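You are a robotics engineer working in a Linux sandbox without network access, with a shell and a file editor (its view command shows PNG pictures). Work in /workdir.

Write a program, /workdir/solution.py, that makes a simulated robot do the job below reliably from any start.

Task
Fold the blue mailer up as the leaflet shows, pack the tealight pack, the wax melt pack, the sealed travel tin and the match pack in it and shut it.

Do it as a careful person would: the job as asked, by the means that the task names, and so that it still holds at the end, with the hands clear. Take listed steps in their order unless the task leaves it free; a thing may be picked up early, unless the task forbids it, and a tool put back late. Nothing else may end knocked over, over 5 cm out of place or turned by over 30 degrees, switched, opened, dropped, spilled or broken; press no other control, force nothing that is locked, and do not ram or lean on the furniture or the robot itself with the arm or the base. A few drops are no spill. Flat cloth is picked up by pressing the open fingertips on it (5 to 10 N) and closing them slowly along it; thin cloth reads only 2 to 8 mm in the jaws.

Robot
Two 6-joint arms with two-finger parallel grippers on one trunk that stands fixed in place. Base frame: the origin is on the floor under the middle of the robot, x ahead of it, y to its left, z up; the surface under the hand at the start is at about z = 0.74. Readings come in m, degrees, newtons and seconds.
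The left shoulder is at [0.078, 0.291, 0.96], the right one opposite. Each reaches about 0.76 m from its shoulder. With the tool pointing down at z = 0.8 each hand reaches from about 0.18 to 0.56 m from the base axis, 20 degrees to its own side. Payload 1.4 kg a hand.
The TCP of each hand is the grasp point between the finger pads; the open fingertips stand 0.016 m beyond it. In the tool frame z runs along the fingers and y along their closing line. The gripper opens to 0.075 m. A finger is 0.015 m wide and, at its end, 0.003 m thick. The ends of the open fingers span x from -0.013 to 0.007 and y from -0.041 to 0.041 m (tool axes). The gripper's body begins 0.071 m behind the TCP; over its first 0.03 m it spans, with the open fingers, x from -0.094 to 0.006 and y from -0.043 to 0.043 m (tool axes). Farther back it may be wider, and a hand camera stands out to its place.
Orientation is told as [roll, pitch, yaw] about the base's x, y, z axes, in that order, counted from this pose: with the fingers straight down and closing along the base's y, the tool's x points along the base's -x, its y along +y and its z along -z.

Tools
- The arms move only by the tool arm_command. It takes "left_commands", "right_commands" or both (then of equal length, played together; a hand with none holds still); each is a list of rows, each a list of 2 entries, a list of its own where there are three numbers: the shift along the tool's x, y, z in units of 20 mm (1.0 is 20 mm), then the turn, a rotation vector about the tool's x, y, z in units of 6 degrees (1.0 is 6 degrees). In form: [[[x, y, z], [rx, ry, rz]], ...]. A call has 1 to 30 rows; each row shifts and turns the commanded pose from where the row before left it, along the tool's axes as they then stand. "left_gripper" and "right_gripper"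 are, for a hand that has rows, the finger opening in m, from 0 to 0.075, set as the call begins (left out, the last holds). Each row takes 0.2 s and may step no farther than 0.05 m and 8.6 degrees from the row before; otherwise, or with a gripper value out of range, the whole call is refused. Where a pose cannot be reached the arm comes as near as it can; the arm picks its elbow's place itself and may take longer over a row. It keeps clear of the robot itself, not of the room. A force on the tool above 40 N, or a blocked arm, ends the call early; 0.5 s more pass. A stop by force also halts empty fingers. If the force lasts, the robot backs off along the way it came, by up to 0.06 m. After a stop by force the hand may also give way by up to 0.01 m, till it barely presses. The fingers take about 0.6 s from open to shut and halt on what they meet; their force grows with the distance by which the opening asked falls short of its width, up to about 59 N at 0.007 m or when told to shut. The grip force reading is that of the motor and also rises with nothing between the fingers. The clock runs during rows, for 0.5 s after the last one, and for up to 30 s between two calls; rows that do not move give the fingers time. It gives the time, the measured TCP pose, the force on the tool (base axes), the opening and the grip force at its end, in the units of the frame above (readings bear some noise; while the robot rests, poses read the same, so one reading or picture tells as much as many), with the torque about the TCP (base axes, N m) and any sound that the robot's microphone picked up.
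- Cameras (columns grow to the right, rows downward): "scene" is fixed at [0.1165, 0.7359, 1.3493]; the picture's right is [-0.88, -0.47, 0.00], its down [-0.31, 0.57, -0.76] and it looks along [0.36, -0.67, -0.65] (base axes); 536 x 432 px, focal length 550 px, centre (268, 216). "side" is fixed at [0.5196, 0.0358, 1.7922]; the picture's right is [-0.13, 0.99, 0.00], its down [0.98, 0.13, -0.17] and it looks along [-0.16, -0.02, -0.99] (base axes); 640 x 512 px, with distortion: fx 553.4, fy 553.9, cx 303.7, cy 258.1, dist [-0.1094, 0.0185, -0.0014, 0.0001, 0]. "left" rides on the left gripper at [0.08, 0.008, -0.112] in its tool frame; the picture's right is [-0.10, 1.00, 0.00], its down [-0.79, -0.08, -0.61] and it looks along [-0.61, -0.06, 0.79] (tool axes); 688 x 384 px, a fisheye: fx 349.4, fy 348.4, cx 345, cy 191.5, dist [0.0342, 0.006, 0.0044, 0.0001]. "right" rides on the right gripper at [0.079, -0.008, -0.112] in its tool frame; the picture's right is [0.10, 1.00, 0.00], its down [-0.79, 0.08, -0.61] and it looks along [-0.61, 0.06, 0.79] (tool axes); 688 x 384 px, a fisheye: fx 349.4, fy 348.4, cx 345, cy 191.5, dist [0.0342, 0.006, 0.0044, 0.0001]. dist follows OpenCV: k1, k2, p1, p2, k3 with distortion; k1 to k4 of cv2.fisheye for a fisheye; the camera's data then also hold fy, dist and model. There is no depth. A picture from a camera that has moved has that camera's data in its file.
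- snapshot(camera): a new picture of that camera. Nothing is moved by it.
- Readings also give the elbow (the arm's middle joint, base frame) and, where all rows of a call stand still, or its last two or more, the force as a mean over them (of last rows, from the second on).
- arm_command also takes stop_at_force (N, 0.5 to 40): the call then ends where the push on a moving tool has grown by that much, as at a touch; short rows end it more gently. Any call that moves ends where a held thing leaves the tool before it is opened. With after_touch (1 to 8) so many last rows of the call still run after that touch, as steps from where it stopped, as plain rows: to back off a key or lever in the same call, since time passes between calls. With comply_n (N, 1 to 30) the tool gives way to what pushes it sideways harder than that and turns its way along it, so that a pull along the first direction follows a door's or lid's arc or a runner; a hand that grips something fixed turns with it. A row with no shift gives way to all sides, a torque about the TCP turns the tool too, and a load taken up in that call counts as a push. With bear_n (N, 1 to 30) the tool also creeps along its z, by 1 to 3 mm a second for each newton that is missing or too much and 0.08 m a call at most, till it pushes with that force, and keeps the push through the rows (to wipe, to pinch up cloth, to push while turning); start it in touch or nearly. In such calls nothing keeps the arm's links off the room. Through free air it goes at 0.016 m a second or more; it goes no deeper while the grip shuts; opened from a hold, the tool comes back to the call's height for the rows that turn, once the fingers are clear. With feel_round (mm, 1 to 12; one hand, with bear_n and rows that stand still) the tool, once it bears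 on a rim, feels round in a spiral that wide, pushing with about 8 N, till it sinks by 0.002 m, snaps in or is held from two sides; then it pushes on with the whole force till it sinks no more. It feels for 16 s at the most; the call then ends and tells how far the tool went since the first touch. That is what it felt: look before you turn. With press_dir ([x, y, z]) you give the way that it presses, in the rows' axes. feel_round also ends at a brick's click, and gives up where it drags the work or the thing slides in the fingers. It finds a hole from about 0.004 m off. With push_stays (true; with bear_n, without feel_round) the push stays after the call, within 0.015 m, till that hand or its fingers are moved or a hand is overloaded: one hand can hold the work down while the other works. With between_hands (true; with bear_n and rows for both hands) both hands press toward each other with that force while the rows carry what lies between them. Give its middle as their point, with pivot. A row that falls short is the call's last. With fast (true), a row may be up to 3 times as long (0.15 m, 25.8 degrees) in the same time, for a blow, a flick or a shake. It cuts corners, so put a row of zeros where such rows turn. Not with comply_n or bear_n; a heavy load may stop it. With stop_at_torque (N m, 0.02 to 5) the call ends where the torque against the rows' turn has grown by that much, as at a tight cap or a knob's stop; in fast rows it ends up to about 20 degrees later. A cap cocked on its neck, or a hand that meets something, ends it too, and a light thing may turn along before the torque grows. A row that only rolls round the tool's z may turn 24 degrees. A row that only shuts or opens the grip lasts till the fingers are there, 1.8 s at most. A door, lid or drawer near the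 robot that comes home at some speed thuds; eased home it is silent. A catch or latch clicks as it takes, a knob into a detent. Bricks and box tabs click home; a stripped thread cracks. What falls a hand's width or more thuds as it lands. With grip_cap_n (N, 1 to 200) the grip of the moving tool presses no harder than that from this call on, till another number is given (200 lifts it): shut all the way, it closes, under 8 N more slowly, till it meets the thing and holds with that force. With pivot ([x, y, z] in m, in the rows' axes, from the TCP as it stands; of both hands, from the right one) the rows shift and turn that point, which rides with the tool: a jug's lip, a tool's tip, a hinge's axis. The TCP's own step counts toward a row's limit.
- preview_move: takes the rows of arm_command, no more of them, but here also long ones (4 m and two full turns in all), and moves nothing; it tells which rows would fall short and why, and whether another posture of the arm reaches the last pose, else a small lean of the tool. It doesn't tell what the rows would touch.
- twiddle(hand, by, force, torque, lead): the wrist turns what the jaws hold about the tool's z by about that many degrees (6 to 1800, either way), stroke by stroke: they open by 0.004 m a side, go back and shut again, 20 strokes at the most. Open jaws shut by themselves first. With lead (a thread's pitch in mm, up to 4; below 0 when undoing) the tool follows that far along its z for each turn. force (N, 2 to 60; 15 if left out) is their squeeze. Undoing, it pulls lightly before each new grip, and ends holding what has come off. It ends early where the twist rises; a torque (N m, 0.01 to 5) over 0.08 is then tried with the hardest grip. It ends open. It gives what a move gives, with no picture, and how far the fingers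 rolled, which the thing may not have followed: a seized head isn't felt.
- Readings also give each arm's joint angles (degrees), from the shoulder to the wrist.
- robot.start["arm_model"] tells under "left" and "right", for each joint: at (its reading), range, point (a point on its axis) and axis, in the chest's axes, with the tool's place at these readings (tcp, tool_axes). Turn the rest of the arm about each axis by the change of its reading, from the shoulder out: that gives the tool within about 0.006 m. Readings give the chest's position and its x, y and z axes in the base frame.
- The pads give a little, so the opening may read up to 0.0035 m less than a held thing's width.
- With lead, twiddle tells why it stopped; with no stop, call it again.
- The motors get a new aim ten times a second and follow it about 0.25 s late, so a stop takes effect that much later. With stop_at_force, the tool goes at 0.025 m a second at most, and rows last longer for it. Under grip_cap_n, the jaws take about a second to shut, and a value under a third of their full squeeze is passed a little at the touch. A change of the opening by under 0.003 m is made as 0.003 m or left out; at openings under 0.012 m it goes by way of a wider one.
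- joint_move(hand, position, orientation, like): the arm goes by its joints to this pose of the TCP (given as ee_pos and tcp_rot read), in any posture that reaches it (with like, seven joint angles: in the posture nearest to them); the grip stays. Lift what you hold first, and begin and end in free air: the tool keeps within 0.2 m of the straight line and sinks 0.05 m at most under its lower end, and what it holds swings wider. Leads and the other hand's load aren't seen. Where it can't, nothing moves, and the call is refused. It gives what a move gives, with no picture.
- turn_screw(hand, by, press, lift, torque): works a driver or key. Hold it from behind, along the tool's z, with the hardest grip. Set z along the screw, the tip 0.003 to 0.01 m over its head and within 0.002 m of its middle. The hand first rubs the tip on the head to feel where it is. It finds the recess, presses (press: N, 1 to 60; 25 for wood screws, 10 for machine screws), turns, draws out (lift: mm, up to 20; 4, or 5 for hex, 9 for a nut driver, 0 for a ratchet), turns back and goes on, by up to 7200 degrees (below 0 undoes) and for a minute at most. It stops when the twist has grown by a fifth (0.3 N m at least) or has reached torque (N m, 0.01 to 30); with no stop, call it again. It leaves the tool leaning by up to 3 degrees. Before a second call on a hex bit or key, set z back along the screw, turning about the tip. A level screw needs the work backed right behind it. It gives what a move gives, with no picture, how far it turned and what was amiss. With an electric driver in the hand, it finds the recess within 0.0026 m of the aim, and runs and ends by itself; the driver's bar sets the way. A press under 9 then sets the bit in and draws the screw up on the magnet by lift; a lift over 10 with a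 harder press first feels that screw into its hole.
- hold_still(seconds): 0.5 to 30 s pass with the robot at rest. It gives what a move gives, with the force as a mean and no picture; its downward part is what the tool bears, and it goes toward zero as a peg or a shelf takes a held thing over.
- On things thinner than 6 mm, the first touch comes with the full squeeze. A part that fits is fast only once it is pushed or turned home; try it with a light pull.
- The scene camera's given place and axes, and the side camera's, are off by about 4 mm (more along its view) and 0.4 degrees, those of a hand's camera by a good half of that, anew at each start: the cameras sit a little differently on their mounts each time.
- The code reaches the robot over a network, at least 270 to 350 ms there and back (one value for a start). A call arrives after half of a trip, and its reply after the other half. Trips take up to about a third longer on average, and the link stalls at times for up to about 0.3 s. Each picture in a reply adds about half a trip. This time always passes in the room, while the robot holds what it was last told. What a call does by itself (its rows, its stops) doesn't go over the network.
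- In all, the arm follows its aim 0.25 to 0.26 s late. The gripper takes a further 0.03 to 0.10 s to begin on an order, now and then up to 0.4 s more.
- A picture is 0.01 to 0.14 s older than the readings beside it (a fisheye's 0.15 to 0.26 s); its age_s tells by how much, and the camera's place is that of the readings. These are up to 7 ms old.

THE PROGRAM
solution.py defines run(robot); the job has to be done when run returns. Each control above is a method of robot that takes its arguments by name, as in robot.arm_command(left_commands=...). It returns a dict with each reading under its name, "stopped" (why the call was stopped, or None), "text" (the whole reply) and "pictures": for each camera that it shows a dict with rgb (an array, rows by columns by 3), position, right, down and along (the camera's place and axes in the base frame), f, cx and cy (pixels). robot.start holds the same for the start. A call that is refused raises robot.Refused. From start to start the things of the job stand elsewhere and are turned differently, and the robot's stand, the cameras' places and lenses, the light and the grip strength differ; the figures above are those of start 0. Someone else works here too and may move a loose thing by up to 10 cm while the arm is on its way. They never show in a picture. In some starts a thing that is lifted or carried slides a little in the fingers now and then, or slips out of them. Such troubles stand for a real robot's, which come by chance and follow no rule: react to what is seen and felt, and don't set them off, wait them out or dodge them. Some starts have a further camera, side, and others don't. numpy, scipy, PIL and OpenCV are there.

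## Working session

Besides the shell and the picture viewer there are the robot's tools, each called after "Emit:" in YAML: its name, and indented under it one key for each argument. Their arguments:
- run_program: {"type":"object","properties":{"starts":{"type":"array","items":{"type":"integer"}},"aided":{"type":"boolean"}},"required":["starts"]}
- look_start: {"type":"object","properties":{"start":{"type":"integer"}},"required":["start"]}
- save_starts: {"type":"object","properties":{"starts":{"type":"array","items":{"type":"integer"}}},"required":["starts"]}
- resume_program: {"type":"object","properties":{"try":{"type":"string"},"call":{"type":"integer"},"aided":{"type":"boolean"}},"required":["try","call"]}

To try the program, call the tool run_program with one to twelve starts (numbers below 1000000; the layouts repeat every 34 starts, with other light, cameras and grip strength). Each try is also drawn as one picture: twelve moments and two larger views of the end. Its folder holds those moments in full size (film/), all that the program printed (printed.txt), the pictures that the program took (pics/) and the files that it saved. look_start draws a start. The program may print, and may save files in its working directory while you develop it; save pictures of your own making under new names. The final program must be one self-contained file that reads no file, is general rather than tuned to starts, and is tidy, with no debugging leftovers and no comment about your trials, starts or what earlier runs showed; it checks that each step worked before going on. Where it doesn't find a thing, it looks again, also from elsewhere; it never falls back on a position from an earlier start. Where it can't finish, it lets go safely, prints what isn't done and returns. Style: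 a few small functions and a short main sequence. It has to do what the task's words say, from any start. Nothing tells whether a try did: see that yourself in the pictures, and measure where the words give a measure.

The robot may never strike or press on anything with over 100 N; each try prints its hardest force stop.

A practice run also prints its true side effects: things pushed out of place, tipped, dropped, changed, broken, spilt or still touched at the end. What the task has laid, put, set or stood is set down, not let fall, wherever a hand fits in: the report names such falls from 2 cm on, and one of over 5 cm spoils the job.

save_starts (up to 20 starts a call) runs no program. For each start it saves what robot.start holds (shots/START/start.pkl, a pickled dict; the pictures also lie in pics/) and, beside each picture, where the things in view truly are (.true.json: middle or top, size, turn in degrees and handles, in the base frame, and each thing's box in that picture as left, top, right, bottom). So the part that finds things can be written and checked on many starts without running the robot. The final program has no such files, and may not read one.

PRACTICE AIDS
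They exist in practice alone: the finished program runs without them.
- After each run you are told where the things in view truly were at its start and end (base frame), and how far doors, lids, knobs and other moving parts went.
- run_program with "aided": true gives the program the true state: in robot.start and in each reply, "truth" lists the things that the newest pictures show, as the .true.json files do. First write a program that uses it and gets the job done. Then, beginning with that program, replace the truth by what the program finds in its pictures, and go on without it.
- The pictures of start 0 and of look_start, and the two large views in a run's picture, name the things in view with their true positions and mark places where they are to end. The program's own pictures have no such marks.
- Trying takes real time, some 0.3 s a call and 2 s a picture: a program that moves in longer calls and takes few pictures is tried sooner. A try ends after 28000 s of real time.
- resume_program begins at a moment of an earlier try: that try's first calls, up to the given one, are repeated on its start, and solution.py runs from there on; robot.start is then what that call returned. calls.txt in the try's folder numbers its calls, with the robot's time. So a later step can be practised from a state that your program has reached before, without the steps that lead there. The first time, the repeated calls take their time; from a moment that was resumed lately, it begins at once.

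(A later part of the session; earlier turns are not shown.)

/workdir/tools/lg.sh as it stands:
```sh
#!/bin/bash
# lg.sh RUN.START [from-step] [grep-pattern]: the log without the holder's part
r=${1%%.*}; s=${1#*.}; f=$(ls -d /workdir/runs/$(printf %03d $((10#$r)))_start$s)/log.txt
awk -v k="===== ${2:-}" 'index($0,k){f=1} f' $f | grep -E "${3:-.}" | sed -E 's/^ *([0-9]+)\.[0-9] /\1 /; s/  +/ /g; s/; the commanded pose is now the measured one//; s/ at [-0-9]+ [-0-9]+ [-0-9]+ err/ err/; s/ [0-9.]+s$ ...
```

```bash
cd /workdir; cat src/fold.py src/turn.py
```

```text
from rig import *

X, Y, Z = np.eye(3)
SIGN = {'L': -1, 'R': 1}
OTHER = {'L': 'R', 'R': 'L'}
PARK = {'L': pose([0.28, 0.33, 0.93], DOWN), 'R': pose([0.28, -0.33, 0.93], DOWN)}
TIP = np.array([0.001, 0.0, 0.0153])
TRAVEL = dict(step=0.035, deg=8)
HAND_BOXES = np.array([((-28, -45, -4), (8, 45, 17)), ((-50, -53, -28), (8, 53, -4)), ((-72, -60, -50), (8, 60, -28)),
                       ((-94, -66, -200), (8, 66, -50)), ((0, -20, -138), (102, 20, -105))]) / 1000


def aim(spin=0, out=0, back=0):
    """A hand's axes in the mailer's frame: fingers down and closing along x, camera in front;
    then spun about z, and its body leant toward +y (back) and +x (out)."""
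    return turn(Y, out) @ turn(X, -back) @ turn(Z, spin) @ np.array([[0, -1, 0], [-1, 0, 0], [0, 0, -1.0]])


def raised(T, mm):
    return pose(mm / 1000 * Z) @ T


class Arc:
    """The way of a fingertip that rides at a point of a panel while a crease turns."""

    def __init__(self, job, crease, point, axes, panel=None, pad=0, **bent):
        self.job, self.crease, self.point, self.axes, self.pad = job, crease, point, axes, pad
        self.panel, self.bent = panel or crease, bent

    def at(self, angle):
        return self.job.on_panel(self.panel, self.point, **self.bent, **{self.crease: angle})

    def spoke(self, angle):
        return (self.at(angle) - self.at(angle + 180)) / 2

    def spot(self, angle, across=0.0, along=0.0, shift=(0, 0, 0)):
        force = across * unit(self.spoke(angle + 90)) - along * unit(self.spoke(angle))
        axes = self.axes(angle) if callable(self.axes) else self.axes
        return self.job.spot(self.at(angle) + shift, axes, self.pad, force)

    def felt(self, near):
        """The angle at which the fingertip stands, and how hard it turns the panel."""
        tip, force = self.job.feel(self.job.worker, self.pad)
        d = tip - self.at(near) + self.spoke(near)
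        angle = near + np.degrees(np.arctan2(d @ self.spoke(near + 90), d @ self.spoke(near)))
        return angle, force @ unit(self.spoke(angle + 90))


class Job:
    """Two-handed work in the mailer's frame (mm), which may be mirrored in x."""

    def __init__(self, rig):
        self.rig, self.belief, self.holding, self.braced = rig, rig.belief, None, False
        self.items, self.room, self.carried = {}, None, None
        self.rolled, self.latched, self.packed, self.folded = set(), set(), set(), set()
        self.sides('R')

    def sides(self, worker, mirror=None):
        self.worker, self.helper, self.mirror = worker, OTHER[worker], mirror or SIGN[worker]

    def frame(self):
        return self.belief.place() @ np.diag([self.mirror, 1, 1, 1])

    def name(self, panel):
        """The panel's full name; of a pair, the one on the +x side."""
        return panel if panel in PANELS else panel + 'LR'[self.mirror > 0]

    def angle(self, panel):
        return self.belief.angles()[self.name(panel)]

    def expect(self, spread=3.0, **angles):
        for panel, angle in angles.items():
            self.belief.reset(self.name(panel), angle, spread)

    def doubt(self, spread, *panels):
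        for panel in panels:
            self.belief.loosen(self.name(panel), spread)

    def on_panel(self, panel, point, **bent):
        angles = {**self.belief.angles(), **{self.name(k): v for k, v in bent.items()}}
        flip = np.array([self.mirror, 1, 1])
        return flip * apply(panel_pose(self.name(panel), angles), flip * point / 1000) * 1000

    def tip(self, pad):
        """A point of the fingertips in the tool's frame: pad is its offset along the closing line, or (toward the camera, that)."""
        x, y = pad if isinstance(pad, tuple) else (0, pad)
        return TIP + np.array([x, self.mirror * y, 0]) / 1000

    def spot(self, point, axes, pad=0, force=(0, 0, 0)):
        """Pose, force and contact point of a hand whose fingertip is at point."""
        M = self.frame()
        P, R = apply(M, np.divide(point, 1000)), M[:3, :3] @ axes @ np.diag([1, self.mirror, 1])
        return pose(P - R @ self.tip(pad), R), M[:3, :3] @ force, P

    def feel(self, side, pad=0):
        """A fingertip's place and push."""
        hand, back = self.rig.hands[side], np.linalg.inv(self.frame())
        return apply(back @ hand.true(), self.tip(pad)) * 1000, back[:3, :3] @ hand.push()

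    def lag(self, spot):
        """How far the working hand has stayed from a spot."""
        return apart(self.rig.hands[self.worker].true(), spot[0])[0] * 1000

    def help(self, spots, grip=None, **options):
        self.rig.move(**{self.helper: spots}, grip=None if grip is None else {self.helper: grip}, **options)

    def work(self, spots, grip=None, **options):
        """Moves the working hand, while a holding hand takes up its push."""
        paths = {self.worker: spots}
        if self.holding:
            T, press, P = self.holding
            if self.braced:
                paths[self.helper] = [(T, press, P, -force, point) for _, force, point in spots]
            else:
                extra = [0.5 * F * (1, 1, 0) + max(0, np.linalg.norm([*F[:2], max(F[2], 0)]) + 0.6 * min(F[2], 0)) * Z for _, F, _ in spots]
                paths[self.helper] = [(T, press - more, P) for more in extra]
        self.rig.move(**paths, grip=None if grip is None else {self.worker: grip}, **options)

    def hover(self, point, axes, grip):
        """Brings the helping hand to a point by the mailer, and follows if a look shows that to have moved."""
        for _ in range(3):
            goal = self.spot(point, axes)[0]
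            far = apart(self.rig.hands[self.helper].true(), goal)[0] > 0.2
            self.help(self.way_round(self.helper, goal) if far else [goal], grip=grip, **TRAVEL)
            self.look(0.006)
            if apart(goal, self.spot(point, axes)[0])[0] < 0.018:
                return

    def hold(self, point, axes, press=7, above=70):
        """Pins the mailer to the table with the helping hand's closed fingertips."""
        p = np.array([*point, 4.0])
        self.hover(p + above * Z, axes, 0)
        self.holding = self.spot(p, axes, force=-press * Z)
        self.help([self.spot(p + 10 * Z, axes), self.spot(p, axes), self.holding], step=0.012)

    def pinch(self, point, axes, above=60):
        """Takes the upright front wall from above with the helping hand."""
        self.hover(np.add(point, above * Z), axes, 40)
        self.holding = self.spot(point, axes)
        self.help([self.holding], step=0.015)
        self.help([self.holding], grip=0, wait=3)
        self.expect(front=90)

    def bear(self, press):
        """Presses the pinched mailer down."""
        T, _, P = self.holding
        self.holding = T, -press * Z, P
        self.help([T, self.holding], step=0.012)

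    def heel(self, degrees):
        """Lifts the pinched mailer's +x side, about the far end of its other side flap."""
        M, foot, R = self.frame(), -0.2 * X, turn(Y, -degrees)
        self.help([self.holding[0], M @ pose(foot - R @ foot, R) @ np.linalg.inv(M) @ self.holding[0]], step=0.012)

    def let_go(self, above=70, grip=None):
        T, self.holding, self.braced = self.holding[0], None, False
        if grip:
            self.help([T], step=0.012)
            self.help([T], grip=grip, wait=2)
        self.help([T, raised(T, above)], step=0.015)

    def sweep(self, arc, start, end, across, along=0.0, stride=20, limit=26):
        """Turns a panel along an arc, pushing as hard as it proves to need."""
        aimed = reached = start
        for _ in range(int((end - start) / stride) + 14):
            goal = min(end, aimed + stride, reached + stride + 5)
            self.work([arc.spot(a, across, along) for a in np.linspace(aimed, goal, 2 + int(abs(goal - aimed) / 15))[1:]], step=0.008)
            aimed = goal
            reached, felt = arc.felt(aimed)
            self.expect(**{arc.crease: reached})
            if aimed == end and (reached > end - 1.5 or across == limit):
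                break
            across = min(limit, max(felt, across + 0.2 * np.radians(aimed - reached) * np.linalg.norm(arc.spoke(aimed))))
        if reached < end - 16:
            raise Failed('the %s does not fold' % arc.crease)

    def look(self, moved=0.003, cameras=('left', 'right', 'scene')):
        """Corrects the belief by pictures, and seeks farther if the mailer is not where it was thought to be."""
        views = [self.rig.view(camera) for camera in cameras]
        for hand in NAME.values():
            self.belief.loosen(hand, [0] * 6 + [0.001] * 3 + [0.003] * 3)
        belief, fits = self.belief, []
        before = belief.x, belief.cov
        for spread in (moved, 0.035, 0.015):
            belief.x, belief.cov = before[0].copy(), before[1].copy()
            if len(fits) == 2:
                place = find_mailer([view(belief.x) for _, view in views], belief.angles())
                belief.reset('place', belief.get('place') if place is None else place, 0.001)
            belief.loosen('place', (spread, spread, min(8 * spread, 0.2)))
            matched = belief.update(views)
            fits.append((belief.agreement(views) - 0.03 * len(fits), belief.x, belief.cov))
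            if not moved or (matched > 60 and fits[-1][0] > 0.88):
                break
        agreement, belief.x, belief.cov = max(fits, key=lambda fit: fit[0])
        if agreement < 0.7:
            raise Failed('the mailer does not look as it should')
        return views

    def clearances(self, poses):
        """How far an open hand keeps from the standing parts of the mailer, at each of the poses."""
        rim = carried(self.belief.frames()[RIM_PANEL], RIM_POINT)
        points = np.vstack([rim, (rim + [rim[RIM_PANEL == k].mean(0) for k in RIM_PANEL]) / 2])
        points = points[points[:, 2] > TABLE + 0.015]
        local = np.array([apply(np.linalg.inv(T), points) for T in poses])[:, :, None]
        return np.linalg.norm(local - np.clip(local, HAND_BOXES[:, 0], HAND_BOXES[:, 1]), axis=3).min((1, 2), initial=1.0)

    def way_round(self, side, T):
        """A hand's way to T through free air, which swings out to its own side, goes over the top or passes in front where the mailer is in between."""
        def wide(A):
            return pose(-SIGN[side] * max(0, 0.28 + SIGN[side] * A[1, 3]) * Y) @ A

        def high(A):
            return pose(max(0, 1.02 - A[2, 3]) * Z) @ A

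        def near(A):
            return pose([min(0, 0.25 - A[0, 3]), 0, max(0, 0.95 - A[2, 3])]) @ A

        def cost(way):
            poses = [blend(A, B, s) for A, B in zip([start] + way, way) for s in np.linspace(0, 1, 2 + int(apart(A, B)[0] / 0.015))]
            return np.sum(np.maximum(0, 0.04 - self.clearances(poses)) ** 2) + 2e-4 * len(way)
        start = self.rig.hands[side].true()
        ways = [[T], [wide(start), T], [wide(T), T], [wide(start), wide(T), T]]
        ways += [[by(start), by(T), T] for by in (high, near) if self.rig.hands[side].reaches(by(start)) and self.rig.hands[side].reaches(by(T))]
        return min(ways, key=cost)

    def fly(self, goals, grip=None):
        self.rig.move(**{side: self.way_round(side, T) for side, T in goals.items()}, grip=None if grip is None else dict.fromkeys(goals, grip), **TRAVEL)

    def park(self, sides='LR'):
        self.fly({side: PARK[side] for side in sides})

    def withdraw(self):
        """Lets go of everything, draws both hands back along their fingers and parks them."""
        self.holding, self.braced, self.carried = None, False, None
        busy = [side for side in (self.worker, self.helper) if apart(self.rig.hands[side].read(), PARK[side])[0] > 0.06]
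        for side in busy:
            hand = self.rig.hands[side]
            T = hand.read()
            back = T @ pose(-0.07 * Z)
            for path, options in (([T], {}), ([T], dict(grip={side: hand.opening() + 18}, grip_cap_n=200)), ([back, raised(back, 60)], {})):
                with suppress(Failed):
                    self.rig.send({side: path}, step=0.012, wait=2, **options)
        for side in (self.worker, self.helper):
            with suppress(Failed):
                self.park(side)
            self.rig.jump(side, PARK[side])
from items import *

SHOULDER = {'L': np.array([0.078, 0.291, TABLE]), 'R': np.array([0.078, -0.291, TABLE])}
POSTURES = (0, 0.06, 0.87, 0, 0, 0), (0.06, 0, 0.84, 30, -15, -20), (-0.03, 0.12, 0.83, 40, 0, 20), \
    (0.03, 0.02, 0.85, 10, -25, 60), (-0.04, 0, 0.86, 0, 5, 90), (0.05, 0.12, 0.82, 15, -10, 40)
NEARER, FACING = np.array([0.392, 0, -np.pi / 2]), np.array([0.42, 0, -np.pi / 2])
EAR_FRONT, EAR_BACK, TUCK_SIDE, NOTCH = ((150, -64), (1, -1)), ((150, 64), (1, 1)), ((84, 231), (4, 3)), ((0, -111), (0, -1))


class Room:
    """Where there is room to work, judged from how the things lie at the start."""

    def __init__(self, place, items):
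        rim, spots = apply(lying(place), RIM_POINT), np.array(list(items.values()))
        self.near, self.far = min(rim[:, 0].min(), spots[:, 0].min() - 0.02), rim[:, 0].max() + 0.008
        self.left, self.right = max(0.305, spots[:, 1].max()), min(-0.305, spots[:, 1].min())
        lid_left = np.cos(place[2]) > 0
        self.sideways = np.array([min(0.39, self.far - 0.219), -0.06 if lid_left else 0.06, np.radians(-8 if lid_left else -172)])

    def admits(self, T):
        """Whether a hand at T keeps off the slope of the leaflet's stand."""
        x, y, z = apply(T, HULL).T
        return ((x < self.far - 0.005 + 0.58 * (z - TABLE)) | (abs(y) > 0.33)).all()


def seek_mailer(job):
    for x, y in ((0.28, 0.33), (0.25, 0.15), (0.3, 0.45)):
        job.rig.move(**{s: pose([x, -SIGN[s] * y, 0.95], turn(Z, SIGN[s] * 100 * y) @ DOWN) for s in 'LR'}, grip=dict(L=75, R=75), **TRAVEL)
        views = [job.rig.view(camera) for camera in (*job.rig.fixed, 'left', 'right')]
        place = find_mailer([view(job.belief.x) for _, view in views], {})
        if place is not None:
            job.belief.reset('place', place, (0.015, 0.015, 0.06))
            job.belief.update(views[:-2])
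            return
    raise Failed('the mailer is nowhere to be seen')


def calibrate(job, side):
    """Learns an arm's errors from pictures of the flat blank."""
    hand, s = job.rig.hands[side], -SIGN[side]
    x, y, _ = job.belief.get('place')
    for dx, dy, z, lean, pitch, spin in POSTURES:
        T = pose([np.clip(x, 0.38, 0.45) + dx, np.clip(y, -0.07, 0.07) + s * dy, z], turn(X, -s * lean) @ turn(Y, pitch) @ turn(Z, -s * spin) @ DOWN)
        if hand.reaches(T):
            job.rig.move(**{side: T}, wait=1, **TRAVEL)
            pic = job.rig.robot.snapshot(camera=hand.name)['pictures'][hand.name]
            shift = None if hand.shift.any() else hand.tip_shift(pic)
            hand.shift = hand.shift if shift is None else shift
            job.belief.update([(hand.name, hand.view(pic))], (24, 12, 6, 3, 2))
    job.rig.move(**{side: PARK[side]}, **TRAVEL)


def survey(job):
    seek_mailer(job)
    for side in 'LR':
        calibrate(job, side)
    seek_items(job, ITEMS)
    job.room = Room(job.belief.get('place'), job.items)


def route(job, goal):
    """Places on the mailer's way to goal that keep it off the leaflet's stand."""
    start = job.belief.get('place')
    change = goal - start
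    change[2] = (change[2] + np.pi) % (2 * np.pi) - np.pi
    rim = carried(frames_of(np.eye(4), job.belief.angles())[RIM_PANEL], RIM_POINT)
    way = [start + s * change for s in np.linspace(0, 1, 2 + int(max(abs(change / (0.015, 0.015, 0.08)))))]
    return [start] + [place - X * max(0, apply(lying(place), rim[rim[:, 2] < 0.06])[:, 0].max() - job.room.far) for place in way[1:]]


def work_space(job, turning=False):
    """Discs (x, y, radius) that the mailer and the fingers will sweep."""
    room = job.room
    discs = [(*FACING[:2], 0.2)] + [(FACING[0] + dx, dy, 0.06) for dx in (-0.05, 0.03) for dy in (-0.21, 0.21)]
    if turning:
        way = route(job, room.sideways)
        discs += [(*p[:2], 0.008) for place in way[1:] for p in apply(lying(place), RIM_POINT[::2])]
        discs += [(*place[:2], 0.19) for place in way] + [(*apply(lying(room.sideways), (0, 0.27, 0))[:2], 0.06)]
        swing = np.linspace(room.sideways, NEARER, 10)
        discs += [(*apply(lying(place), (x, y, 0))[:2], 0.04) for place in swing for x in (-0.195, 0.195) for y in (-0.04, 0.04)]
    return np.array(discs)


def finger_at(side, P):
    """A hand with its closed fingertips at P, leant as the reach asks."""
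    out = (P - SHOULDER[side]) * (1, 1, 0)
    R = turn(np.cross(Z, out), -np.interp(np.linalg.norm(out), (0.4, 0.62), (0, 40))) @ turn(Z, SIGN[side] * 80) @ DOWN
    return pose(P - R @ TIP, R)


def nook_pairs(place):
    """Pairs of opposite inside corners of the blank, as (point, way out) for the left and the right hand."""
    for first, second in ((EAR_FRONT, EAR_BACK), (EAR_FRONT, TUCK_SIDE), (NOTCH, TUCK_SIDE)):
        for s in (1, -1):
            pair = [(np.array([side * x, y, 0]) / 1000, unit([side * u, v, 0])) for side, ((x, y), (u, v)) in ((s, first), (-s, second))]
            yield dict(zip('RL', sorted(pair, key=lambda nook: apply(lying(place), nook[0])[1])))


def leads(job, nooks, way):
    """How many places of the way the fingertips can lead the blank through in these corners."""
    for k, place in enumerate(way):
        tips = {side: apply(lying(place), nooks[side][0]) for side in 'LR'}
        if tips['L'][1] < tips['R'][1] + 0.08 or not all(
                P[0] > job.room.near + 0.005 and job.rig.hands[side].reaches(finger_at(side, P), HULL) for side, P in tips.items()):
            return k
    return len(way)


def lead_blank(job, nooks, goal):
    """Sets a fingertip in each of two corners of the blank and leads it over the table toward goal."""
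    def tips(place, out=0.0, up=0.0):
        return {side: apply(lying(place), point + out * way_out + up * Z) for side, (point, way_out) in nooks.items()}

    def spots(place, out=0.0, up=0.0, squeeze=0.0, down=0.0, coming=None):
        at = tips(place, out, up)
        drag = {side: 0 if coming is None else 0.6 * down * unit(P - tips(coming)[side]) for side, P in at.items()}
        return {side: (finger_at(side, P), squeeze * unit(at[OTHER[side]] - P) - down * Z + drag[side], P) for side, P in at.items()}

    def go(stages, **options):
        job.rig.move(**{side: [stage[side] for stage in stages] for side in 'LR'}, **options)
    above = spots(job.belief.get('place'), 0.014, 0.06)
    if any(apart(job.rig.hands[side].true(), above[side][0])[0] > 0.15 for side in 'LR'):
        job.park()
    go([above], grip=dict(L=0, R=0), **TRAVEL)
    job.look(0.006)
    way = route(job, goal)
    way = way[:leads(job, nooks, way)]
    if len(way) > 1:
        go([spots(way[0], 0.014, 0.02), spots(way[0], 0.014), spots(way[0], 0.012, 0, 0, 4), spots(way[0], 0, 0, 3.5, 4)], step=0.01)
        for k in range(0, len(way) - 1, 4):
            end = way[k:k + 5][-1]
            go([spots(place, 0, 0, 3, 3.5, coming) for coming, place in zip(way[k:], way[k + 1:k + 5])], step=0.01)
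            if max(np.linalg.norm(apply(job.rig.hands[side].true(), TIP) - P) for side, P in tips(end).items()) > 0.03:
                break
        go([spots(end, 0.003, 0, 0, 2), spots(end, 0.012, 0.006), spots(end, 0.014, 0.06)], step=0.015)
        job.belief.reset('place', end, (0.008, 0.008, 0.06))
        job.look()


def turn_blank(job):
    """Lays the flat blank with its lid to one side, where both hands can get at its walls."""
    goal = job.room.sideways
    for _ in range(9):
        way = route(job, goal)
        if (abs(way[-1] - way[0]) < (0.014, 0.02, 0.1)).all():
            return
        lead_blank(job, max(nook_pairs(way[0]), key=lambda nooks: leads(job, nooks, way)), goal)
    raise Failed('the blank does not turn')


def lay_out(job):
    clear_table(job, work_space(job, True))
    turn_blank(job)
```

```bash
cd /workdir; cat /tmp/d15.py; echo ------; cat /tmp/d16.py; echo -----; cat tools/dry.py
```

```text
import sys; sys.path.insert(0,'/workdir/tools')
from dry import *
import itertools
job=make(0.393,0.052,189,back=86,lid=2,bearR=-15,bearL=-15); job.sides(OTHER[lid_side(job)], -SIGN[lid_side(job)])
def ev(hx,hy,sp,ho,hb,x,wo,ws):
    r={}
    def note(k,v): r[k]=min(r.get(k,99),v)
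    for p in ((0.393,0.052,189),(0.385,0.07,184)):
      job.belief.reset('place',[p[0],p[1],np.radians(p[2])],0.001)
      for a,f in ((110,5.5),(130,6),(147,11)):
        job.expect(front=a-3); G=mailer_parts(job.belief.place(),job.belief.angles())
        arc=Arc(job,'front',(x,-105,-2),lambda a: aim(-90+ws,wo,np.interp(a,(100,150),(-45,-42))))
        W=arc.spot(a,f,2*(a>130)); T,F,P=job.spot((hx,hy,4),aim(sp,ho,hb),force=-21*Z); H=(T,F-0.5*W[1]*(1,1,0),P)
        Pw,_,m=arm_parts(job.worker,W[0],0); Ph,_,m2=arm_parts(job.helper,H[0],0); cw,s1=commanded(job.worker,W); ch,s2=commanded(job.helper,H)
        Cw,Ch=arm_parts(job.worker,cw,0)[0],arm_parts(job.helper,ch,0)[0]
        note('ik',min(m,m2)); note('spring',-s2); note('LR',(clearance(Pw,Ph,.06)+[(60,)])[0][0]); note('cmd',(clearance(Cw,Ch,.06)+[(60,)])[0][0])
        note('stand',(clearance(Pw,STANDS,.04)+[(40,)])[0][0]); note('low',lowest(Pw)[0]); note('body',bodygap(Ch))
        note('lid',min([30]+[d for d,a_,b in clearance(Ph,G,.03) if b in('lid','tuck','back')])); note('wing',min([30]+[d for d,a_,b in clearance(Ph,G,.03) if b[:4]=='wing']))
        note('ear',min([30]+[d for d,a_,b in clearance(Pw,G,.03) if b[:4]=='fear']))
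    return {k:round(v) for k,v in r.items()}
print('now',ev(-20,22,-105,-12,-6,68,16,0))
for c in ((-20,22,-97,-17,-6,68,16,0),(-20,22,-95,-20,-6,68,16,0),(-24,22,-92,-18,-6,68,16,0),(-20,22,-97,-17,-6,68,16,10),(-20,22,-97,-17,-6,68,16,-10),(-20,22,-97,-17,-6,68,12,0),(-20,22,-97,-17,-6,68,12,-10),(-24,20,-95,-18,-7,70,14,0),(-24,20,-95,-18,-7,70,14,-10),(-24,20,-90,-18,-7,70,14,-10)):
    print(c,ev(*c))
------
import sys; sys.path.insert(0,'/workdir/tools')
from dry import *
for p in ((0.393,0.052,189),(0.401,-0.052,-9)):
    job=make(*p,back=86,lid=0,bearR=-15,bearL=-15,front=45); job.rig.quiet=p[1]<0
    raise_front(job); print(job.rig.report()); job.rig.quiet=False
    job.rig.on=False; job.hold((-20, 21), aim(-97, -17, -7), 18, above=90); job.holding=None
    T=job.rig.hands[job.helper].true()@pose(-0.07*Z); job.rig.move(**{job.helper:raised(T,60)}); job.park(job.worker); job.rig.on=True
    print('park', len(job.way_round(job.helper,PARK[job.helper]))); job.park(job.helper)
    print('and back to the grasp'); job.rig.on=True; job.rig.quiet=False; job.hover(np.add((-30,-58,25),60*Z),aim(-90,-20,0),40)
-----
"""Dry run of the steps with ideal arms: prints clearances per move.  usage: from dry import *; job=make(x,y,yaw,**angles); step(job)"""
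import sys; sys.path.insert(0,'/workdir/tools')
from model import *
import inspect, fold, items, pack
from lid import *
SHOW=[]
def commanded(h,sp):
    T=sp[0]; K=KIN[h]; q,m=K.ik(T); tau=K.jac(q)[1].T@sum(np.r_[F,np.cross(P-T[:3,3],F)] for F,P in zip(sp[1::2],sp[2::2])); s=tau/SPRING
    return K.fk(q+(1+FLEX)*s/max(1,np.degrees(abs(s).max())/13))[0], np.degrees(abs(s).max())
def bodygap(P):
    v=np.vstack([v for n,v in P if n not in('upper','fore')]); a,b=v[:,0]-.16,v[:,2]-.875
    return round(1000*np.where((a>0)|(b>0),np.hypot(np.maximum(a,0),np.maximum(b,0)),np.maximum(a,b)).min())
def stand(x,y,a): return ('stand',apply(lying([x,y,np.radians(a)]),np.array([[h*.5+d,w,h*.866] for h in (0,.3) for w in (-.207,.207) for d in (0,.01)])))
STANDS=[stand(.591,.103,12),stand(.591,-.103,-12),stand(.6,-.055,-10),stand(.6,.055,10)]
class DryHand:
    def __init__(s,h,T): s.h=h; s.kin=KIN[h]; s.sp=(T,np.zeros(3),T[:3,3]); s.w=75; s.name=NAME[h]; s.item=0
    def true(s): return s.sp[0]
    def push(s): return s.sp[1]
    def opening(s): return max(s.w,s.item)
    reaches=Hand.reaches
class Dry:
    def __init__(s,x,y,yaw,**ang):
        s.belief=Belief(); s.belief.reset('place',[x,y,np.radians(yaw)],0.001); s.on=True; s.quiet=False; s.worst={}; s.n=0; s.draw=set(); s.views=((0,35),(90,5),(0,89)); s.clicks=0; s.fixed=[]; s.mishaps=0
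        for k,v in ang.items(): s.belief.reset(k,v,1)
        s.hands={h:DryHand(h,PARK[h]) for h in 'LR'}; s.hands['L'].rig=s.hands['R'].rig=s
    def mailer(s): return mailer_parts(s.belief.place(),s.belief.angles())
    def move(s,grip=None,**o):
        paths={h:o[h] if isinstance(o[h],list) else [o[h]] for h in 'LR' if h in o}
        paths={h:[a if isinstance(a,tuple) else (a,np.zeros(3),a[:3,3]) for a in p] for h,p in paths.items()}
        for h,w in (grip or {}).items(): s.hands[h].w=w
        s.n+=1; worst={}
        fr=[f for f in inspect.stack()[1:] if f.function not in('work','help','hold','let_go','sweep','pinch','bear','heel','go')][0]
        if fr.function=='latch_side': s.clicks+=0.6
        def note(k,v,tag=''):
            if k not in worst or v<worst[k][0]: worst[k]=(v,tag)
        for i in range(max([len(p) for p in paths.values()]+[0])):
            A={h:s.hands[h].sp for h in 'LR'}; B={h:paths[h][min(i,len(paths[h])-1)] if h in paths else A[h] for h in 'LR'}
            g=[apart(A[h][0],B[h][0]) for h in 'LR']; k=int(max(1,*[np.ceil(max(d/0.03,a/20)) for d,a in g]))
            for j in range(k):
                t=(j+1)/k
                for h in 'LR': s.hands[h].sp=(blend(A[h][0],B[h][0],t),A[h][1]*(1-t)+B[h][1]*t,A[h][2]*(1-t)+B[h][2]*t,*B[h][3:])
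                if not s.on: continue
                G=s.mailer(); P={};C={}
                for h in 'LR':
                    H=s.hands[h]; w=H.opening()/1000; P[h],q,m=arm_parts(h,H.sp[0],w); C[h]=P[h]
                    if np.abs(H.sp[1]).max()>0:
                        c,sprung=commanded(h,H.sp); C[h],q,m2=arm_parts(h,c,w); m=min(m,m2); note(h+' spring',-round(sprung))
                    if h in paths:
                        note(h+' ik',round(m),'@%d'%i); note(h+' body',bodygap(C[h])); note(h+' low',*lowest(P[h]))
                        for d,a,b in clearance(P[h],STANDS,0.03)[:1]: note(h+' stand',d,a+'@%d'%i)
                    for d,a,b in ([] if s.quiet else clearance(P[h],G,0.012)):
                        if h in paths: note(h+' '+b+(':f' if a[:2] in('f+','f-') else ':'+a),d,'@%d'%i)
                for nm,Q in (('LR',P),('cmdLR',C)):
                    for d,a,b in clearance(Q["L"],Q["R"],0.05)[:1]: note(nm,d,a+'/'+b+'@%d'%i)
        lim={'ik':15,'body':30,'low':28,'spring':-9}
        o=' '.join('%s=%s%s'%(k,v,t and '('+t+')') for k,(v,t) in sorted(worst.items()) if v<lim.get(k[2:],99))
        if s.quiet:
            for k,(v,t) in worst.items():
                k=k.split()[-1]
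                if k in('ik','body','cmdLR','stand') and v<s.worst.get((fr.function,k),(99,))[0]: s.worst[fr.function,k]=(v,fr.lineno)
        elif s.on: print('%2d %s:%d'%(s.n,fr.function,fr.lineno),o)
        if s.n in s.draw: s.show()
        if -s.n in s.draw: s.show(True)
    def report(s,lim=dict(ik=8,body=12,cmdLR=22,stand=12)):
        return ' '.join('%s:%d.%s=%d'%(f,l,k,v) for (f,k),(v,l) in s.worst.items() if v<lim[k])
    def send(s,paths,grip=None,**o):
        for h,w in (grip or {}).items(): s.hands[h].w=w
    def view(s,c): return None
    def pause(s,t): pass
    def show(s,cmd=False):
        G=[(s.mailer(),(230,150,70))]+[(arm_parts(h,commanded(h,s.hands[h].sp)[0] if cmd else s.hands[h].sp[0],s.hands[h].opening()/1000)[0],c) for h,c in (('L',(90,200,90)),('R',(90,90,230)))]
        SHOW.extend(render(G,v,s.belief.place()[:3,3]+[0,0,0.1],1100) for v in s.views)
def _look(job,*a,**k):
    if job.angle('lid')==7: job.expect(lid=9)
Job.look=_look
items.note_items=lambda job,views,names,*a:list(names)
def _holds(job,name): job.rig.hands[SIDE[name]].item=ITEMS[name][1]; return True
def _in(job,name): job.rig.hands[SIDE[name]].item=0; return True
items.holds=pack.holds=_holds; pack.in_mailer=_in
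def make(x,y,yaw,far=0.7,**ang):
    job=Job(Dry(x,y,yaw,**ang)); job.items=dict(zip(ITEMS,map(np.array,([.43,.31,0],[.53,.31,1.57],[.43,-.31,0],[.33,-.3,0.5]))))
    job.room=Room(np.array([x,y,np.radians(yaw)]),job.items); job.room.far=far; return job
def out(cols=3,sc=0.8):
    if SHOW: mont(SHOW,cols,'/workdir/view/a.png',sc)
```

```bash
cd /workdir; W=200 tools/lg.sh 71.18 raise_front | head -30; for r in runs/071_start*; do echo -n "$r "; grep -m1 'push_front_wall' $r/log.txt | cut -c1-60; done; cat tools/sum.sh
```

```text
225 c126 ===== raise_front
230 c127 push_front_wall | L -1 166 258 e -1 -4 -2 F -1.0 0.6 1.2 w44.6
231 c128 slip_under_front | L -3 67 257 e -3 -3 0 F 0.2 0.4 -0.3 w44.6
235 c129 slip_under_front | L 1 182 142 e 1 -3 4 F 1.7 -1.8 -2.3 w44.6
238 c130 slip_under_front | R 67 -92 3 e -1 0 0 F -0.0 -0.4 0.1 w0.0
242 c131 slip_under_front | L 0 95 251 e 0 -1 -3 F -0.9 0.1 1.3 w44.6
244 c132 push_front_wall | L -53 1 201 e -3 1 1 F -0.0 0.1 -0.3 w0.0
245 c133 hover | L -21 17 98 e -1 -4 4 F 0.2 -0.1 -1.5 w0.0
245 c136 #46 LOOK hover n324 ag0.94 err -7 -2 0 TILT8 back=87(85) bearL=-18(-12)
245 c137 !! hold left hand out of reach, approached as far as the arm can: row 12 (row 12: the arm would meet the robot's body; short by 0.009 m and 1.0 degrees)
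251 c137 !! WITHDRAW a hand could not get to its place
251 c138 #47 PEEK failed err -7 -2 0 TILT3 base=9(?) front=0(12) back=87(84) bearL=-18(-12) bearR=-17(?)
254 c141 !! withdraw stopped in row 4 (left hand): the force on the tool passed its limit at 40 N (the readings are from after the stop)
266 c145 fly | R -3 -278 173 e -1 3 -2 F 0.1 -0.4 1.6 w17.9
266 c145 joint_move
271 c147 fly | L -83 362 199 e 8 -11 25 F -1.2 2.5 -18.1 w17.9
271 c147 joint_move
272 c152 #51 LOOK regain n958 ag0.92 err -6 -1 0 front=7(8)
277 c153 push_front_wall | L 1 171 260 e 1 1 -0 F 0.2 0.1 0.1 w45.0
278 c154 slip_under_front | L 1 84 255 e 1 3 -1 F -0.7 0.2 0.6 w45.0
282 c155 slip_under_front | L 2 190 134 e 2 -1 3 F 1.1 -1.1 -1.3 w45.0
286 c156 slip_under_front | R 69 -92 3 e 1 -0 0 F -0.4 -0.3 -0.1 w0.0
290 c157 slip_under_front | L -1 106 248 e -1 -2 -4 F -1.2 0.2 1.6 w45.0
292 c158 push_front_wall | L -52 0 200 e -2 0 -0 F -0.5 0.3 0.3 w0.0
294 c159 hover | L -20 20 97 e 0 -1 3 F -0.0 -0.1 -1.0 w0.0
294 c162 #54 LOOK hover n332 ag0.94 err -6 -2 -0 TILT8
294 c163 !! hold left hand out of reach, approached as far as the arm can: row 12 (row 12: the arm would meet the robot's body; short by 0.011 m and 1.0 degrees)
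299 c163 !! WITHDRAW a hand could not get to its place
299 c164 #55 PEEK failed err -6 -3 -1 base=9(?) front=8(21) back=85(83) bearL=-13(-12) bearR=-14(?) wingR=-2(?)
315 c171 fly | R -6 -289 175 e 4 1 -0 F -0.2 -0.1 -0.1 w17.9
runs/071_start0  186.3 c108   raise_front/push_front_wall  | L 1 172 257 e 1
runs/071_start10  203.5 c113   raise_front/push_front_wall  | R 2 172 256 e 2
runs/071_start14  211.4 c120   raise_front/push_front_wall  | L 1 170 257 e 1
runs/071_start16  235.3 c131   raise_front/push_front_wall  | R 1 172 258 e 1
runs/071_start17  256.0 c142   raise_front/push_front_wall  | R 2 169 258 e 2
runs/071_start18  230.0 c127   raise_front/push_front_wall  | L -1 166 258 e 
runs/071_start24  218.8 c119   raise_front/push_front_wall  | L 1 171 256 e 1
runs/071_start29  217.2 c118   raise_front/push_front_wall  | R -2 168 258 e 
runs/071_start30  230.4 c127   raise_front/push_front_wall  | L 4 173 258 e 4
runs/071_start31  211.2 c117   raise_front/push_front_wall  | L -0 168 256 e 
runs/071_start32  198.8 c107   raise_front/push_front_wall  | L 1 172 254 e 1
runs/071_start33  234.7 c134   raise_front/push_front_wall  | R -3 169 258 e 
#!/bin/bash
# sum.sh RUN: one summary a start from the dev logs
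for d in /workdir/runs/$(printf %03d $((10#$1)))_start*; do echo "== ${d##*/}: $(grep -E 'WITHDRAW|FAILED|Traceback' $d/log.txt | sed -E 's/^ *([0-9]+)\.[0-9] /\1 /; s/!! WITHDRAW/W/' | cut -c1-70 | tr '\n' ';')"
grep -E 'PEEK (end|failed)' $d/log.txt | tail -1 | grep -oE ' (lid|tuck|back|front|wing.|top.)=[^ ]+' | tr -d '\n'; echo; done
```

```bash
cd /workdir; cat src/dev.py; cat src/main.py; ls runs/071_start18 | head -40
```

```text
from main import *
import pickle, time, sys, traceback, glob
np.set_printoptions(precision=4, suppress=True, linewidth=200)
SHORT = {'front wall': 'front', 'back wall': 'back', 'lid': 'lid', 'tuck flap': 'tuck'}
for _s, _n in (('L', 'left'), ('R', 'right')):
    for _k, _v in {'front ear': 'fear', 'back ear': 'bear', 'outer wall': 'outer', 'wall top': 'top', 'inner wall': 'inner', 'lid wing': 'wing'}.items():
        SHORT[_n + ' ' + _k] = _v + _s
class DEV:
    n = 0; calls = 0; truth = {}; fresh = {}; seen = {}; job = None; file = None; matched = 0; stop = None; resume = None; start = None; peeks = (); experiment = None; call = None; retry = False; cams = ('scene',)
def caller():
    f, o = sys._getframe(1), []
    while f:
        n = f.f_code.co_name
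        if n not in ('work', 'help', 'move', 'send', 'play', 'run', 'dev_run', 'go', '<listcomp>', '<lambda>', 'view', 'arm_command', 'snapshot', 'look', 'joint_move', 'odd') and not n.startswith('dev_'):
            o.append(n)
        f = f.f_back
        if len(o) == 2 or f is None or f.f_code.co_name == 'dev_run': break
    return '/'.join(o[::-1])
def log(*a):
    print('%6.1f c%d' % (DEV.job.rig.last['clock'] if DEV.job else 0, DEV.calls), *a, file=DEV.file, flush=True)
class Spy:
    def __init__(s, robot): s.robot, s.start, s.Refused = robot, robot.start, robot.Refused
    def odd(s, r):
        DEV.calls += 1
        odd = [l for l in r['text'].split('\n') if not l.startswith(('clock', 'left_', 'right_', 'chest', 'stopped')) and 'joints allow' not in l and 'stops so far' not in l]
        if odd or r['stopped']: log('!!', caller(), r['stopped'] or '', *odd)
        return r
    def arm_command(s, **k): return s.odd(s.robot.arm_command(**k))
    def joint_move(s, **k): log('joint_move'); return s.odd(s.robot.joint_move(**k))
    def hold_still(s, **k): return s.odd(s.robot.hold_still(**k))
    def snapshot(s, camera):
        r = s.robot.snapshot(camera=camera); DEV.n += 1; DEV.calls += 1
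        now = {t['name']: t for t in r.get('truth') or []}; DEV.truth.update(now); DEV.fresh.update(now)
        pic, rig = r['pictures'][camera], DEV.job.rig
        hand = next((h for h in rig.hands.values() if h.name == camera), None)
        p = hand.view(pic)(rig.belief.x) if hand else pic
        pickle.dump(dict(tag=caller(), cam=camera, pic=dict(p, rgb=cv2.imencode('.png', pic['rgb'][..., ::-1], [cv2.IMWRITE_PNG_COMPRESSION, 1])[1]), raw={k: v for k, v in pic.items() if k != 'rgb'},
                         q=hand and hand.bent(camera_pose(pic) @ np.linalg.inv(hand.mount)), truth=r.get('truth'), true={h: H.true() for h, H in rig.hands.items()},
                         w={h: H.reading('grip_width') for h, H in rig.hands.items()}, x=rig.belief.x.copy(), cov=rig.belief.cov.copy(), clock=rig.last['clock']), open('log_%03d.pkl' % DEV.n, 'wb'))
        return r
def true_angles(T): return {SHORT[k[12:]]: t['now'] for k, t in T.items() if k[12:] in SHORT and 'now' in t}
def versus(job, everything=False):
    B, T = job.belief, DEV.fresh; DEV.fresh = {}; A, p = true_angles(T), B.get('place')
    o = 'at %.0f %.0f %.0f' % (p[0] * 1000, p[1] * 1000, np.degrees(p[2]))
    if 'blue mailer' in T:
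        m = T['blue mailer']; o += ' err %.0f %.0f %.0f' % (*(p[:2] - m['centre'][:2]) * 1000, (np.degrees(p[2]) - m['yaw'] + 180) % 360 - 180) + (' TILT%s' % m['tilt'] if m['tilt'] > 1 else '')
    for f, v in B.angles().items():
        t = A.get(f, v)
        if (f in A or everything > 1) and ((abs(t - v) > 4 and everything != 1) or abs(t - DEV.seen.get(f, 0)) > 2.5 or (everything > 1 and abs(t) > 2)):
            o += ' %s=%.0f(%s)' % (f, v, '%.0f' % t if f in A else '?'); DEV.seen[f] = t
    return o
def wrap(owner, name, after):
    plain = owner[name] if isinstance(owner, dict) else getattr(owner, name)
    def dev_hook(*a, **k):
        t = time.process_time(); r = plain(*a, **k); after(r, time.process_time() - t, *a, **k); return r
    if isinstance(owner, dict): owner[name] = dev_hook
    else: setattr(owner, name, dev_hook)
def dev_update(r, t, B, views, *a):
    DEV.matched = r
    if caller().split('/')[-1] in ('calibrate', 'seek_mailer'): log('#%d' % DEV.n, caller(), 'n%d ag%.2f' % (r, B.agreement(views)), versus(DEV.job))
def dev_look(r, t, job, *a, **k): log('#%d LOOK' % DEV.n, caller(), 'n%d ag%.2f' % (DEV.matched, job.belief.agreement(r)), versus(job), '%.1fs' % t)
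def dev_move(r, t, rig, **k):
    job, o = DEV.job, ''
    for h in 'LR':
        if h in k:
            p, F = job.feel(h); g = k[h][-1] if isinstance(k[h], list) else k[h]; g = g[0] if isinstance(g, tuple) else g
            e = np.linalg.inv(job.frame())[:3, :3] @ (apply(rig.hands[h].true(), TIP) - apply(g, TIP)) * 1000
            o += ' | %s %.0f %.0f %.0f e %.0f %.0f %.0f F %.1f %.1f %.1f w%.1f' % (h, *p, *e, *F, rig.hands[h].opening())
    log(' ', caller(), o); save_state(job, None)
    if caller().split('/')[-1] in DEV.peeks: peek(job, cams=DEV.cams)
def dev_note(r, t, job, views, names, *a):
    o = ''
    for n in names:
        T = DEV.fresh.get(n); p = job.items.get(n)
        o += ' | %s ' % n[:6] + ('%.0f %.0f %.0f' % (p[0] * 1000, p[1] * 1000, np.degrees(p[2])) if n in r else 'unseen')
        if T: o += ' err %.0f %.0f %.0f' % (*(p[:2] - T['centre'][:2]) * 1000, (np.degrees(p[2]) - T['yaw'] + 90) % 180 - 90) if n in r else ' (in view at %s)' % T['centre']
    DEV.fresh = {}; log('#%d ITEM' % DEV.n, caller(), o)
def dev_felt(r, t, arc, near):
    if arc.axes is not None: log('    felt %s %.0f>%.1f T%.1f' % (arc.crease, near, *r))
def dev_wedge(r, t, job): log('    wedge lid %.0f tuck %.0f' % r)
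wrap(globals(), 'felt_lid', dev_wedge)
def dev_pause(r, t, rig, s):
    if 'pause' in DEV.peeks: peek(DEV.job, 'paused', DEV.cams)
wrap(Rig, 'pause', dev_pause); wrap(Belief, 'update', dev_update); wrap(Job, 'look', dev_look); wrap(Rig, 'move', dev_move); wrap(globals(), 'note_items', dev_note); wrap(Arc, 'felt', dev_felt)
def dev_withdraw(job, plain=Job.withdraw):
    why = str(sys.exc_info()[1])[:70]; log('!! WITHDRAW', why); print('retry at %.0f c%d:' % (job.rig.last['clock'], DEV.calls), why); peek(job, 'failed', ('scene',)); plain(job)
Job.withdraw = dev_withdraw
def peek(job, tag='', cams=('scene', 'left', 'right')):
    for c in cams: job.rig.view(c)
    o = versus(job, 2 if tag in ('end', 'failed') else 1); log('#%d PEEK' % DEV.n, tag, o); return o
def save_state(job, k):
    rig = job.rig
    S = dict(k=k, clock=rig.last['clock'], calls=DEV.calls, x=rig.belief.x, cov=rig.belief.cov, fixed=rig.fixed, job={a: b for a, b in job.__dict__.items() if a not in ('rig', 'belief', 'room')}, room=job.room and job.room.__dict__,
             ee=np.r_[rig.last['left_ee_pos'], rig.last['right_ee_pos']], H={h: (H.cmd, H.mount, H.shift, H.kin.__dict__) for h, H in rig.hands.items()})
    if k: pickle.dump(S, open('state_%s_c%d.pkl' % (k, DEV.calls), 'wb'))
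    else:
        with open('states.pkl', 'ab') as f: pickle.dump(S, f)
def stream(f):
    with open(f, 'rb') as f:
        while f.peek(1): yield pickle.load(f)
def upgrade(x, cov):
    if len(x) < len(Belief().x):
        x, cov = np.insert(x, 3, 0), np.insert(np.insert(cov, 3, 0, 0), 3, 0, 1); cov[3, 3] = 0.0025
    return x, cov
def load_state(robot):
    ee = np.r_[robot.start['left_ee_pos'], robot.start['right_ee_pos']]
    files = glob.glob('/workdir/runs/%s*/%s' % (DEV.resume or '', 'states.pkl' if DEV.experiment else 'state_*_c*.pkl'))
    S = min((S for f in files for S in stream(f)), key=lambda S: abs(S['clock'] - robot.start['clock']) * 0.0002 + abs(ee - S['ee']).sum() if DEV.call is None else abs(S['calls'] - DEV.call))
    rig = Rig.__new__(Rig); rig.robot, rig.last, rig.belief, rig.fixed, rig.clicks, rig.hands, rig.mishaps = robot, robot.start, Belief(), S['fixed'], 0, {}, 0
    rig.belief.x, rig.belief.cov = upgrade(S['x'], S['cov'])
    for h, (cmd, mount, shift, kin) in S['H'].items():
        H = rig.hands[h] = Hand.__new__(Hand); H.rig, H.name, H.cmd, H.mount, H.shift = rig, NAME[h], cmd, mount, shift
        H.kin = Kin.__new__(Kin); H.kin.__dict__.update(kin)
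    job = Job(rig); job.__dict__.update(S['job']); job.room = Room.__new__(Room); job.room.__dict__.update(S['room']); DEV.calls = S['calls']
    print('resumed', S['k'], S['calls'], 'clock', S['clock'], robot.start['clock'], 'ee off %.4f' % abs(ee - S['ee']).max())
    return job, S['k'] and [s.__name__ for s in STEPS].index(S['k'])
def dev_run(robot):
    DEV.file = open('log.txt', 'w'); robot = Spy(robot)
    job, first = load_state(robot) if robot.start['clock'] > 1 else (Job(Rig(robot)), 0)
    DEV.job = job; steps = [DEV.experiment] if DEV.experiment and robot.start['clock'] > 1 else STEPS[first:]
    for step in steps:
        if step in STEPS[1:]: save_state(job, step.__name__)
        log('=====', step.__name__)
        try:
            attempt(job, step) if DEV.retry else step(job)
        except (Failed, robot.Refused) as why:
            log('FAILED', why); print('FAILED in', step.__name__, 'at', job.rig.last['clock'], str(why)[:90]); peek(job, 'failed'); return
        except Exception:
            print(traceback.format_exc()[-900:]); log(traceback.format_exc()); return
        if step.__name__ == DEV.stop: break
    if step in STEPS[:-1]: save_state(job, STEPS[STEPS.index(step) + 1].__name__)
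    print('END', job.rig.last['clock']); peek(job, 'end')
run = dev_run
from lid import *

STEPS = survey, lay_out, raise_back, raise_front, fold_ears, fold_sides, pack_items, fold_flaps, shut_lid


def regain(job, before):
    """After a mishap: finds the mailer anew, with the folds in doubt that were being worked on."""
    job.expect(0.05, base=0)
    for name, angle in list(job.belief.angles().items())[1:]:
        job.belief.loosen(name, 25 if abs(angle - before[name]) > 4 and name[-1] not in job.latched else 3)
    job.doubt(0 if job.latched else 6, 'back', 'lid')
    job.look(0.015, ('left', 'right', *job.rig.fixed))


def attempt(job, step, tries=4):
    """Does a step, and begins it anew where it has failed."""
    before = job.belief.angles()
    for k in range(tries):
        job.rig.mishaps = k
        try:
            if k and job.room:
                regain(job, before)
            return step(job)
        except (Failed, job.rig.robot.Refused):
            with suppress(Failed):
                put_back(job)
            job.withdraw()
            if k == tries - 1:
                raise


def run(robot):
    job = Job(Rig(robot))
    for k, step in enumerate(STEPS):
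        try:
            attempt(job, step)
        except (Failed, robot.Refused) as why:
            print('Stopped: %s. Not done: %s.' % (why, ', '.join(s.__name__.replace('_', ' ') for s in STEPS[k:])))
            return
calls.txt
film
film.png
log.txt
log_001.pkl
log_002.pkl
log_003.pkl
log_004.pkl
log_005.pkl
log_006.pkl
log_007.pkl
log_008.pkl
log_009.pkl
log_010.pkl
log_011.pkl
log_012.pkl
log_013.pkl
log_014.pkl
log_015.pkl
log_016.pkl
log_017.pkl
log_018.pkl
log_019.pkl
log_020.pkl
log_021.pkl
log_022.pkl
log_023.pkl
log_024.pkl
log_025.pkl
log_026.pkl
log_027.pkl
log_028.pkl
log_029.pkl
log_030.pkl
log_031.pkl
log_032.pkl
log_033.pkl
log_034.pkl
log_035.pkl
log_036.pkl
```

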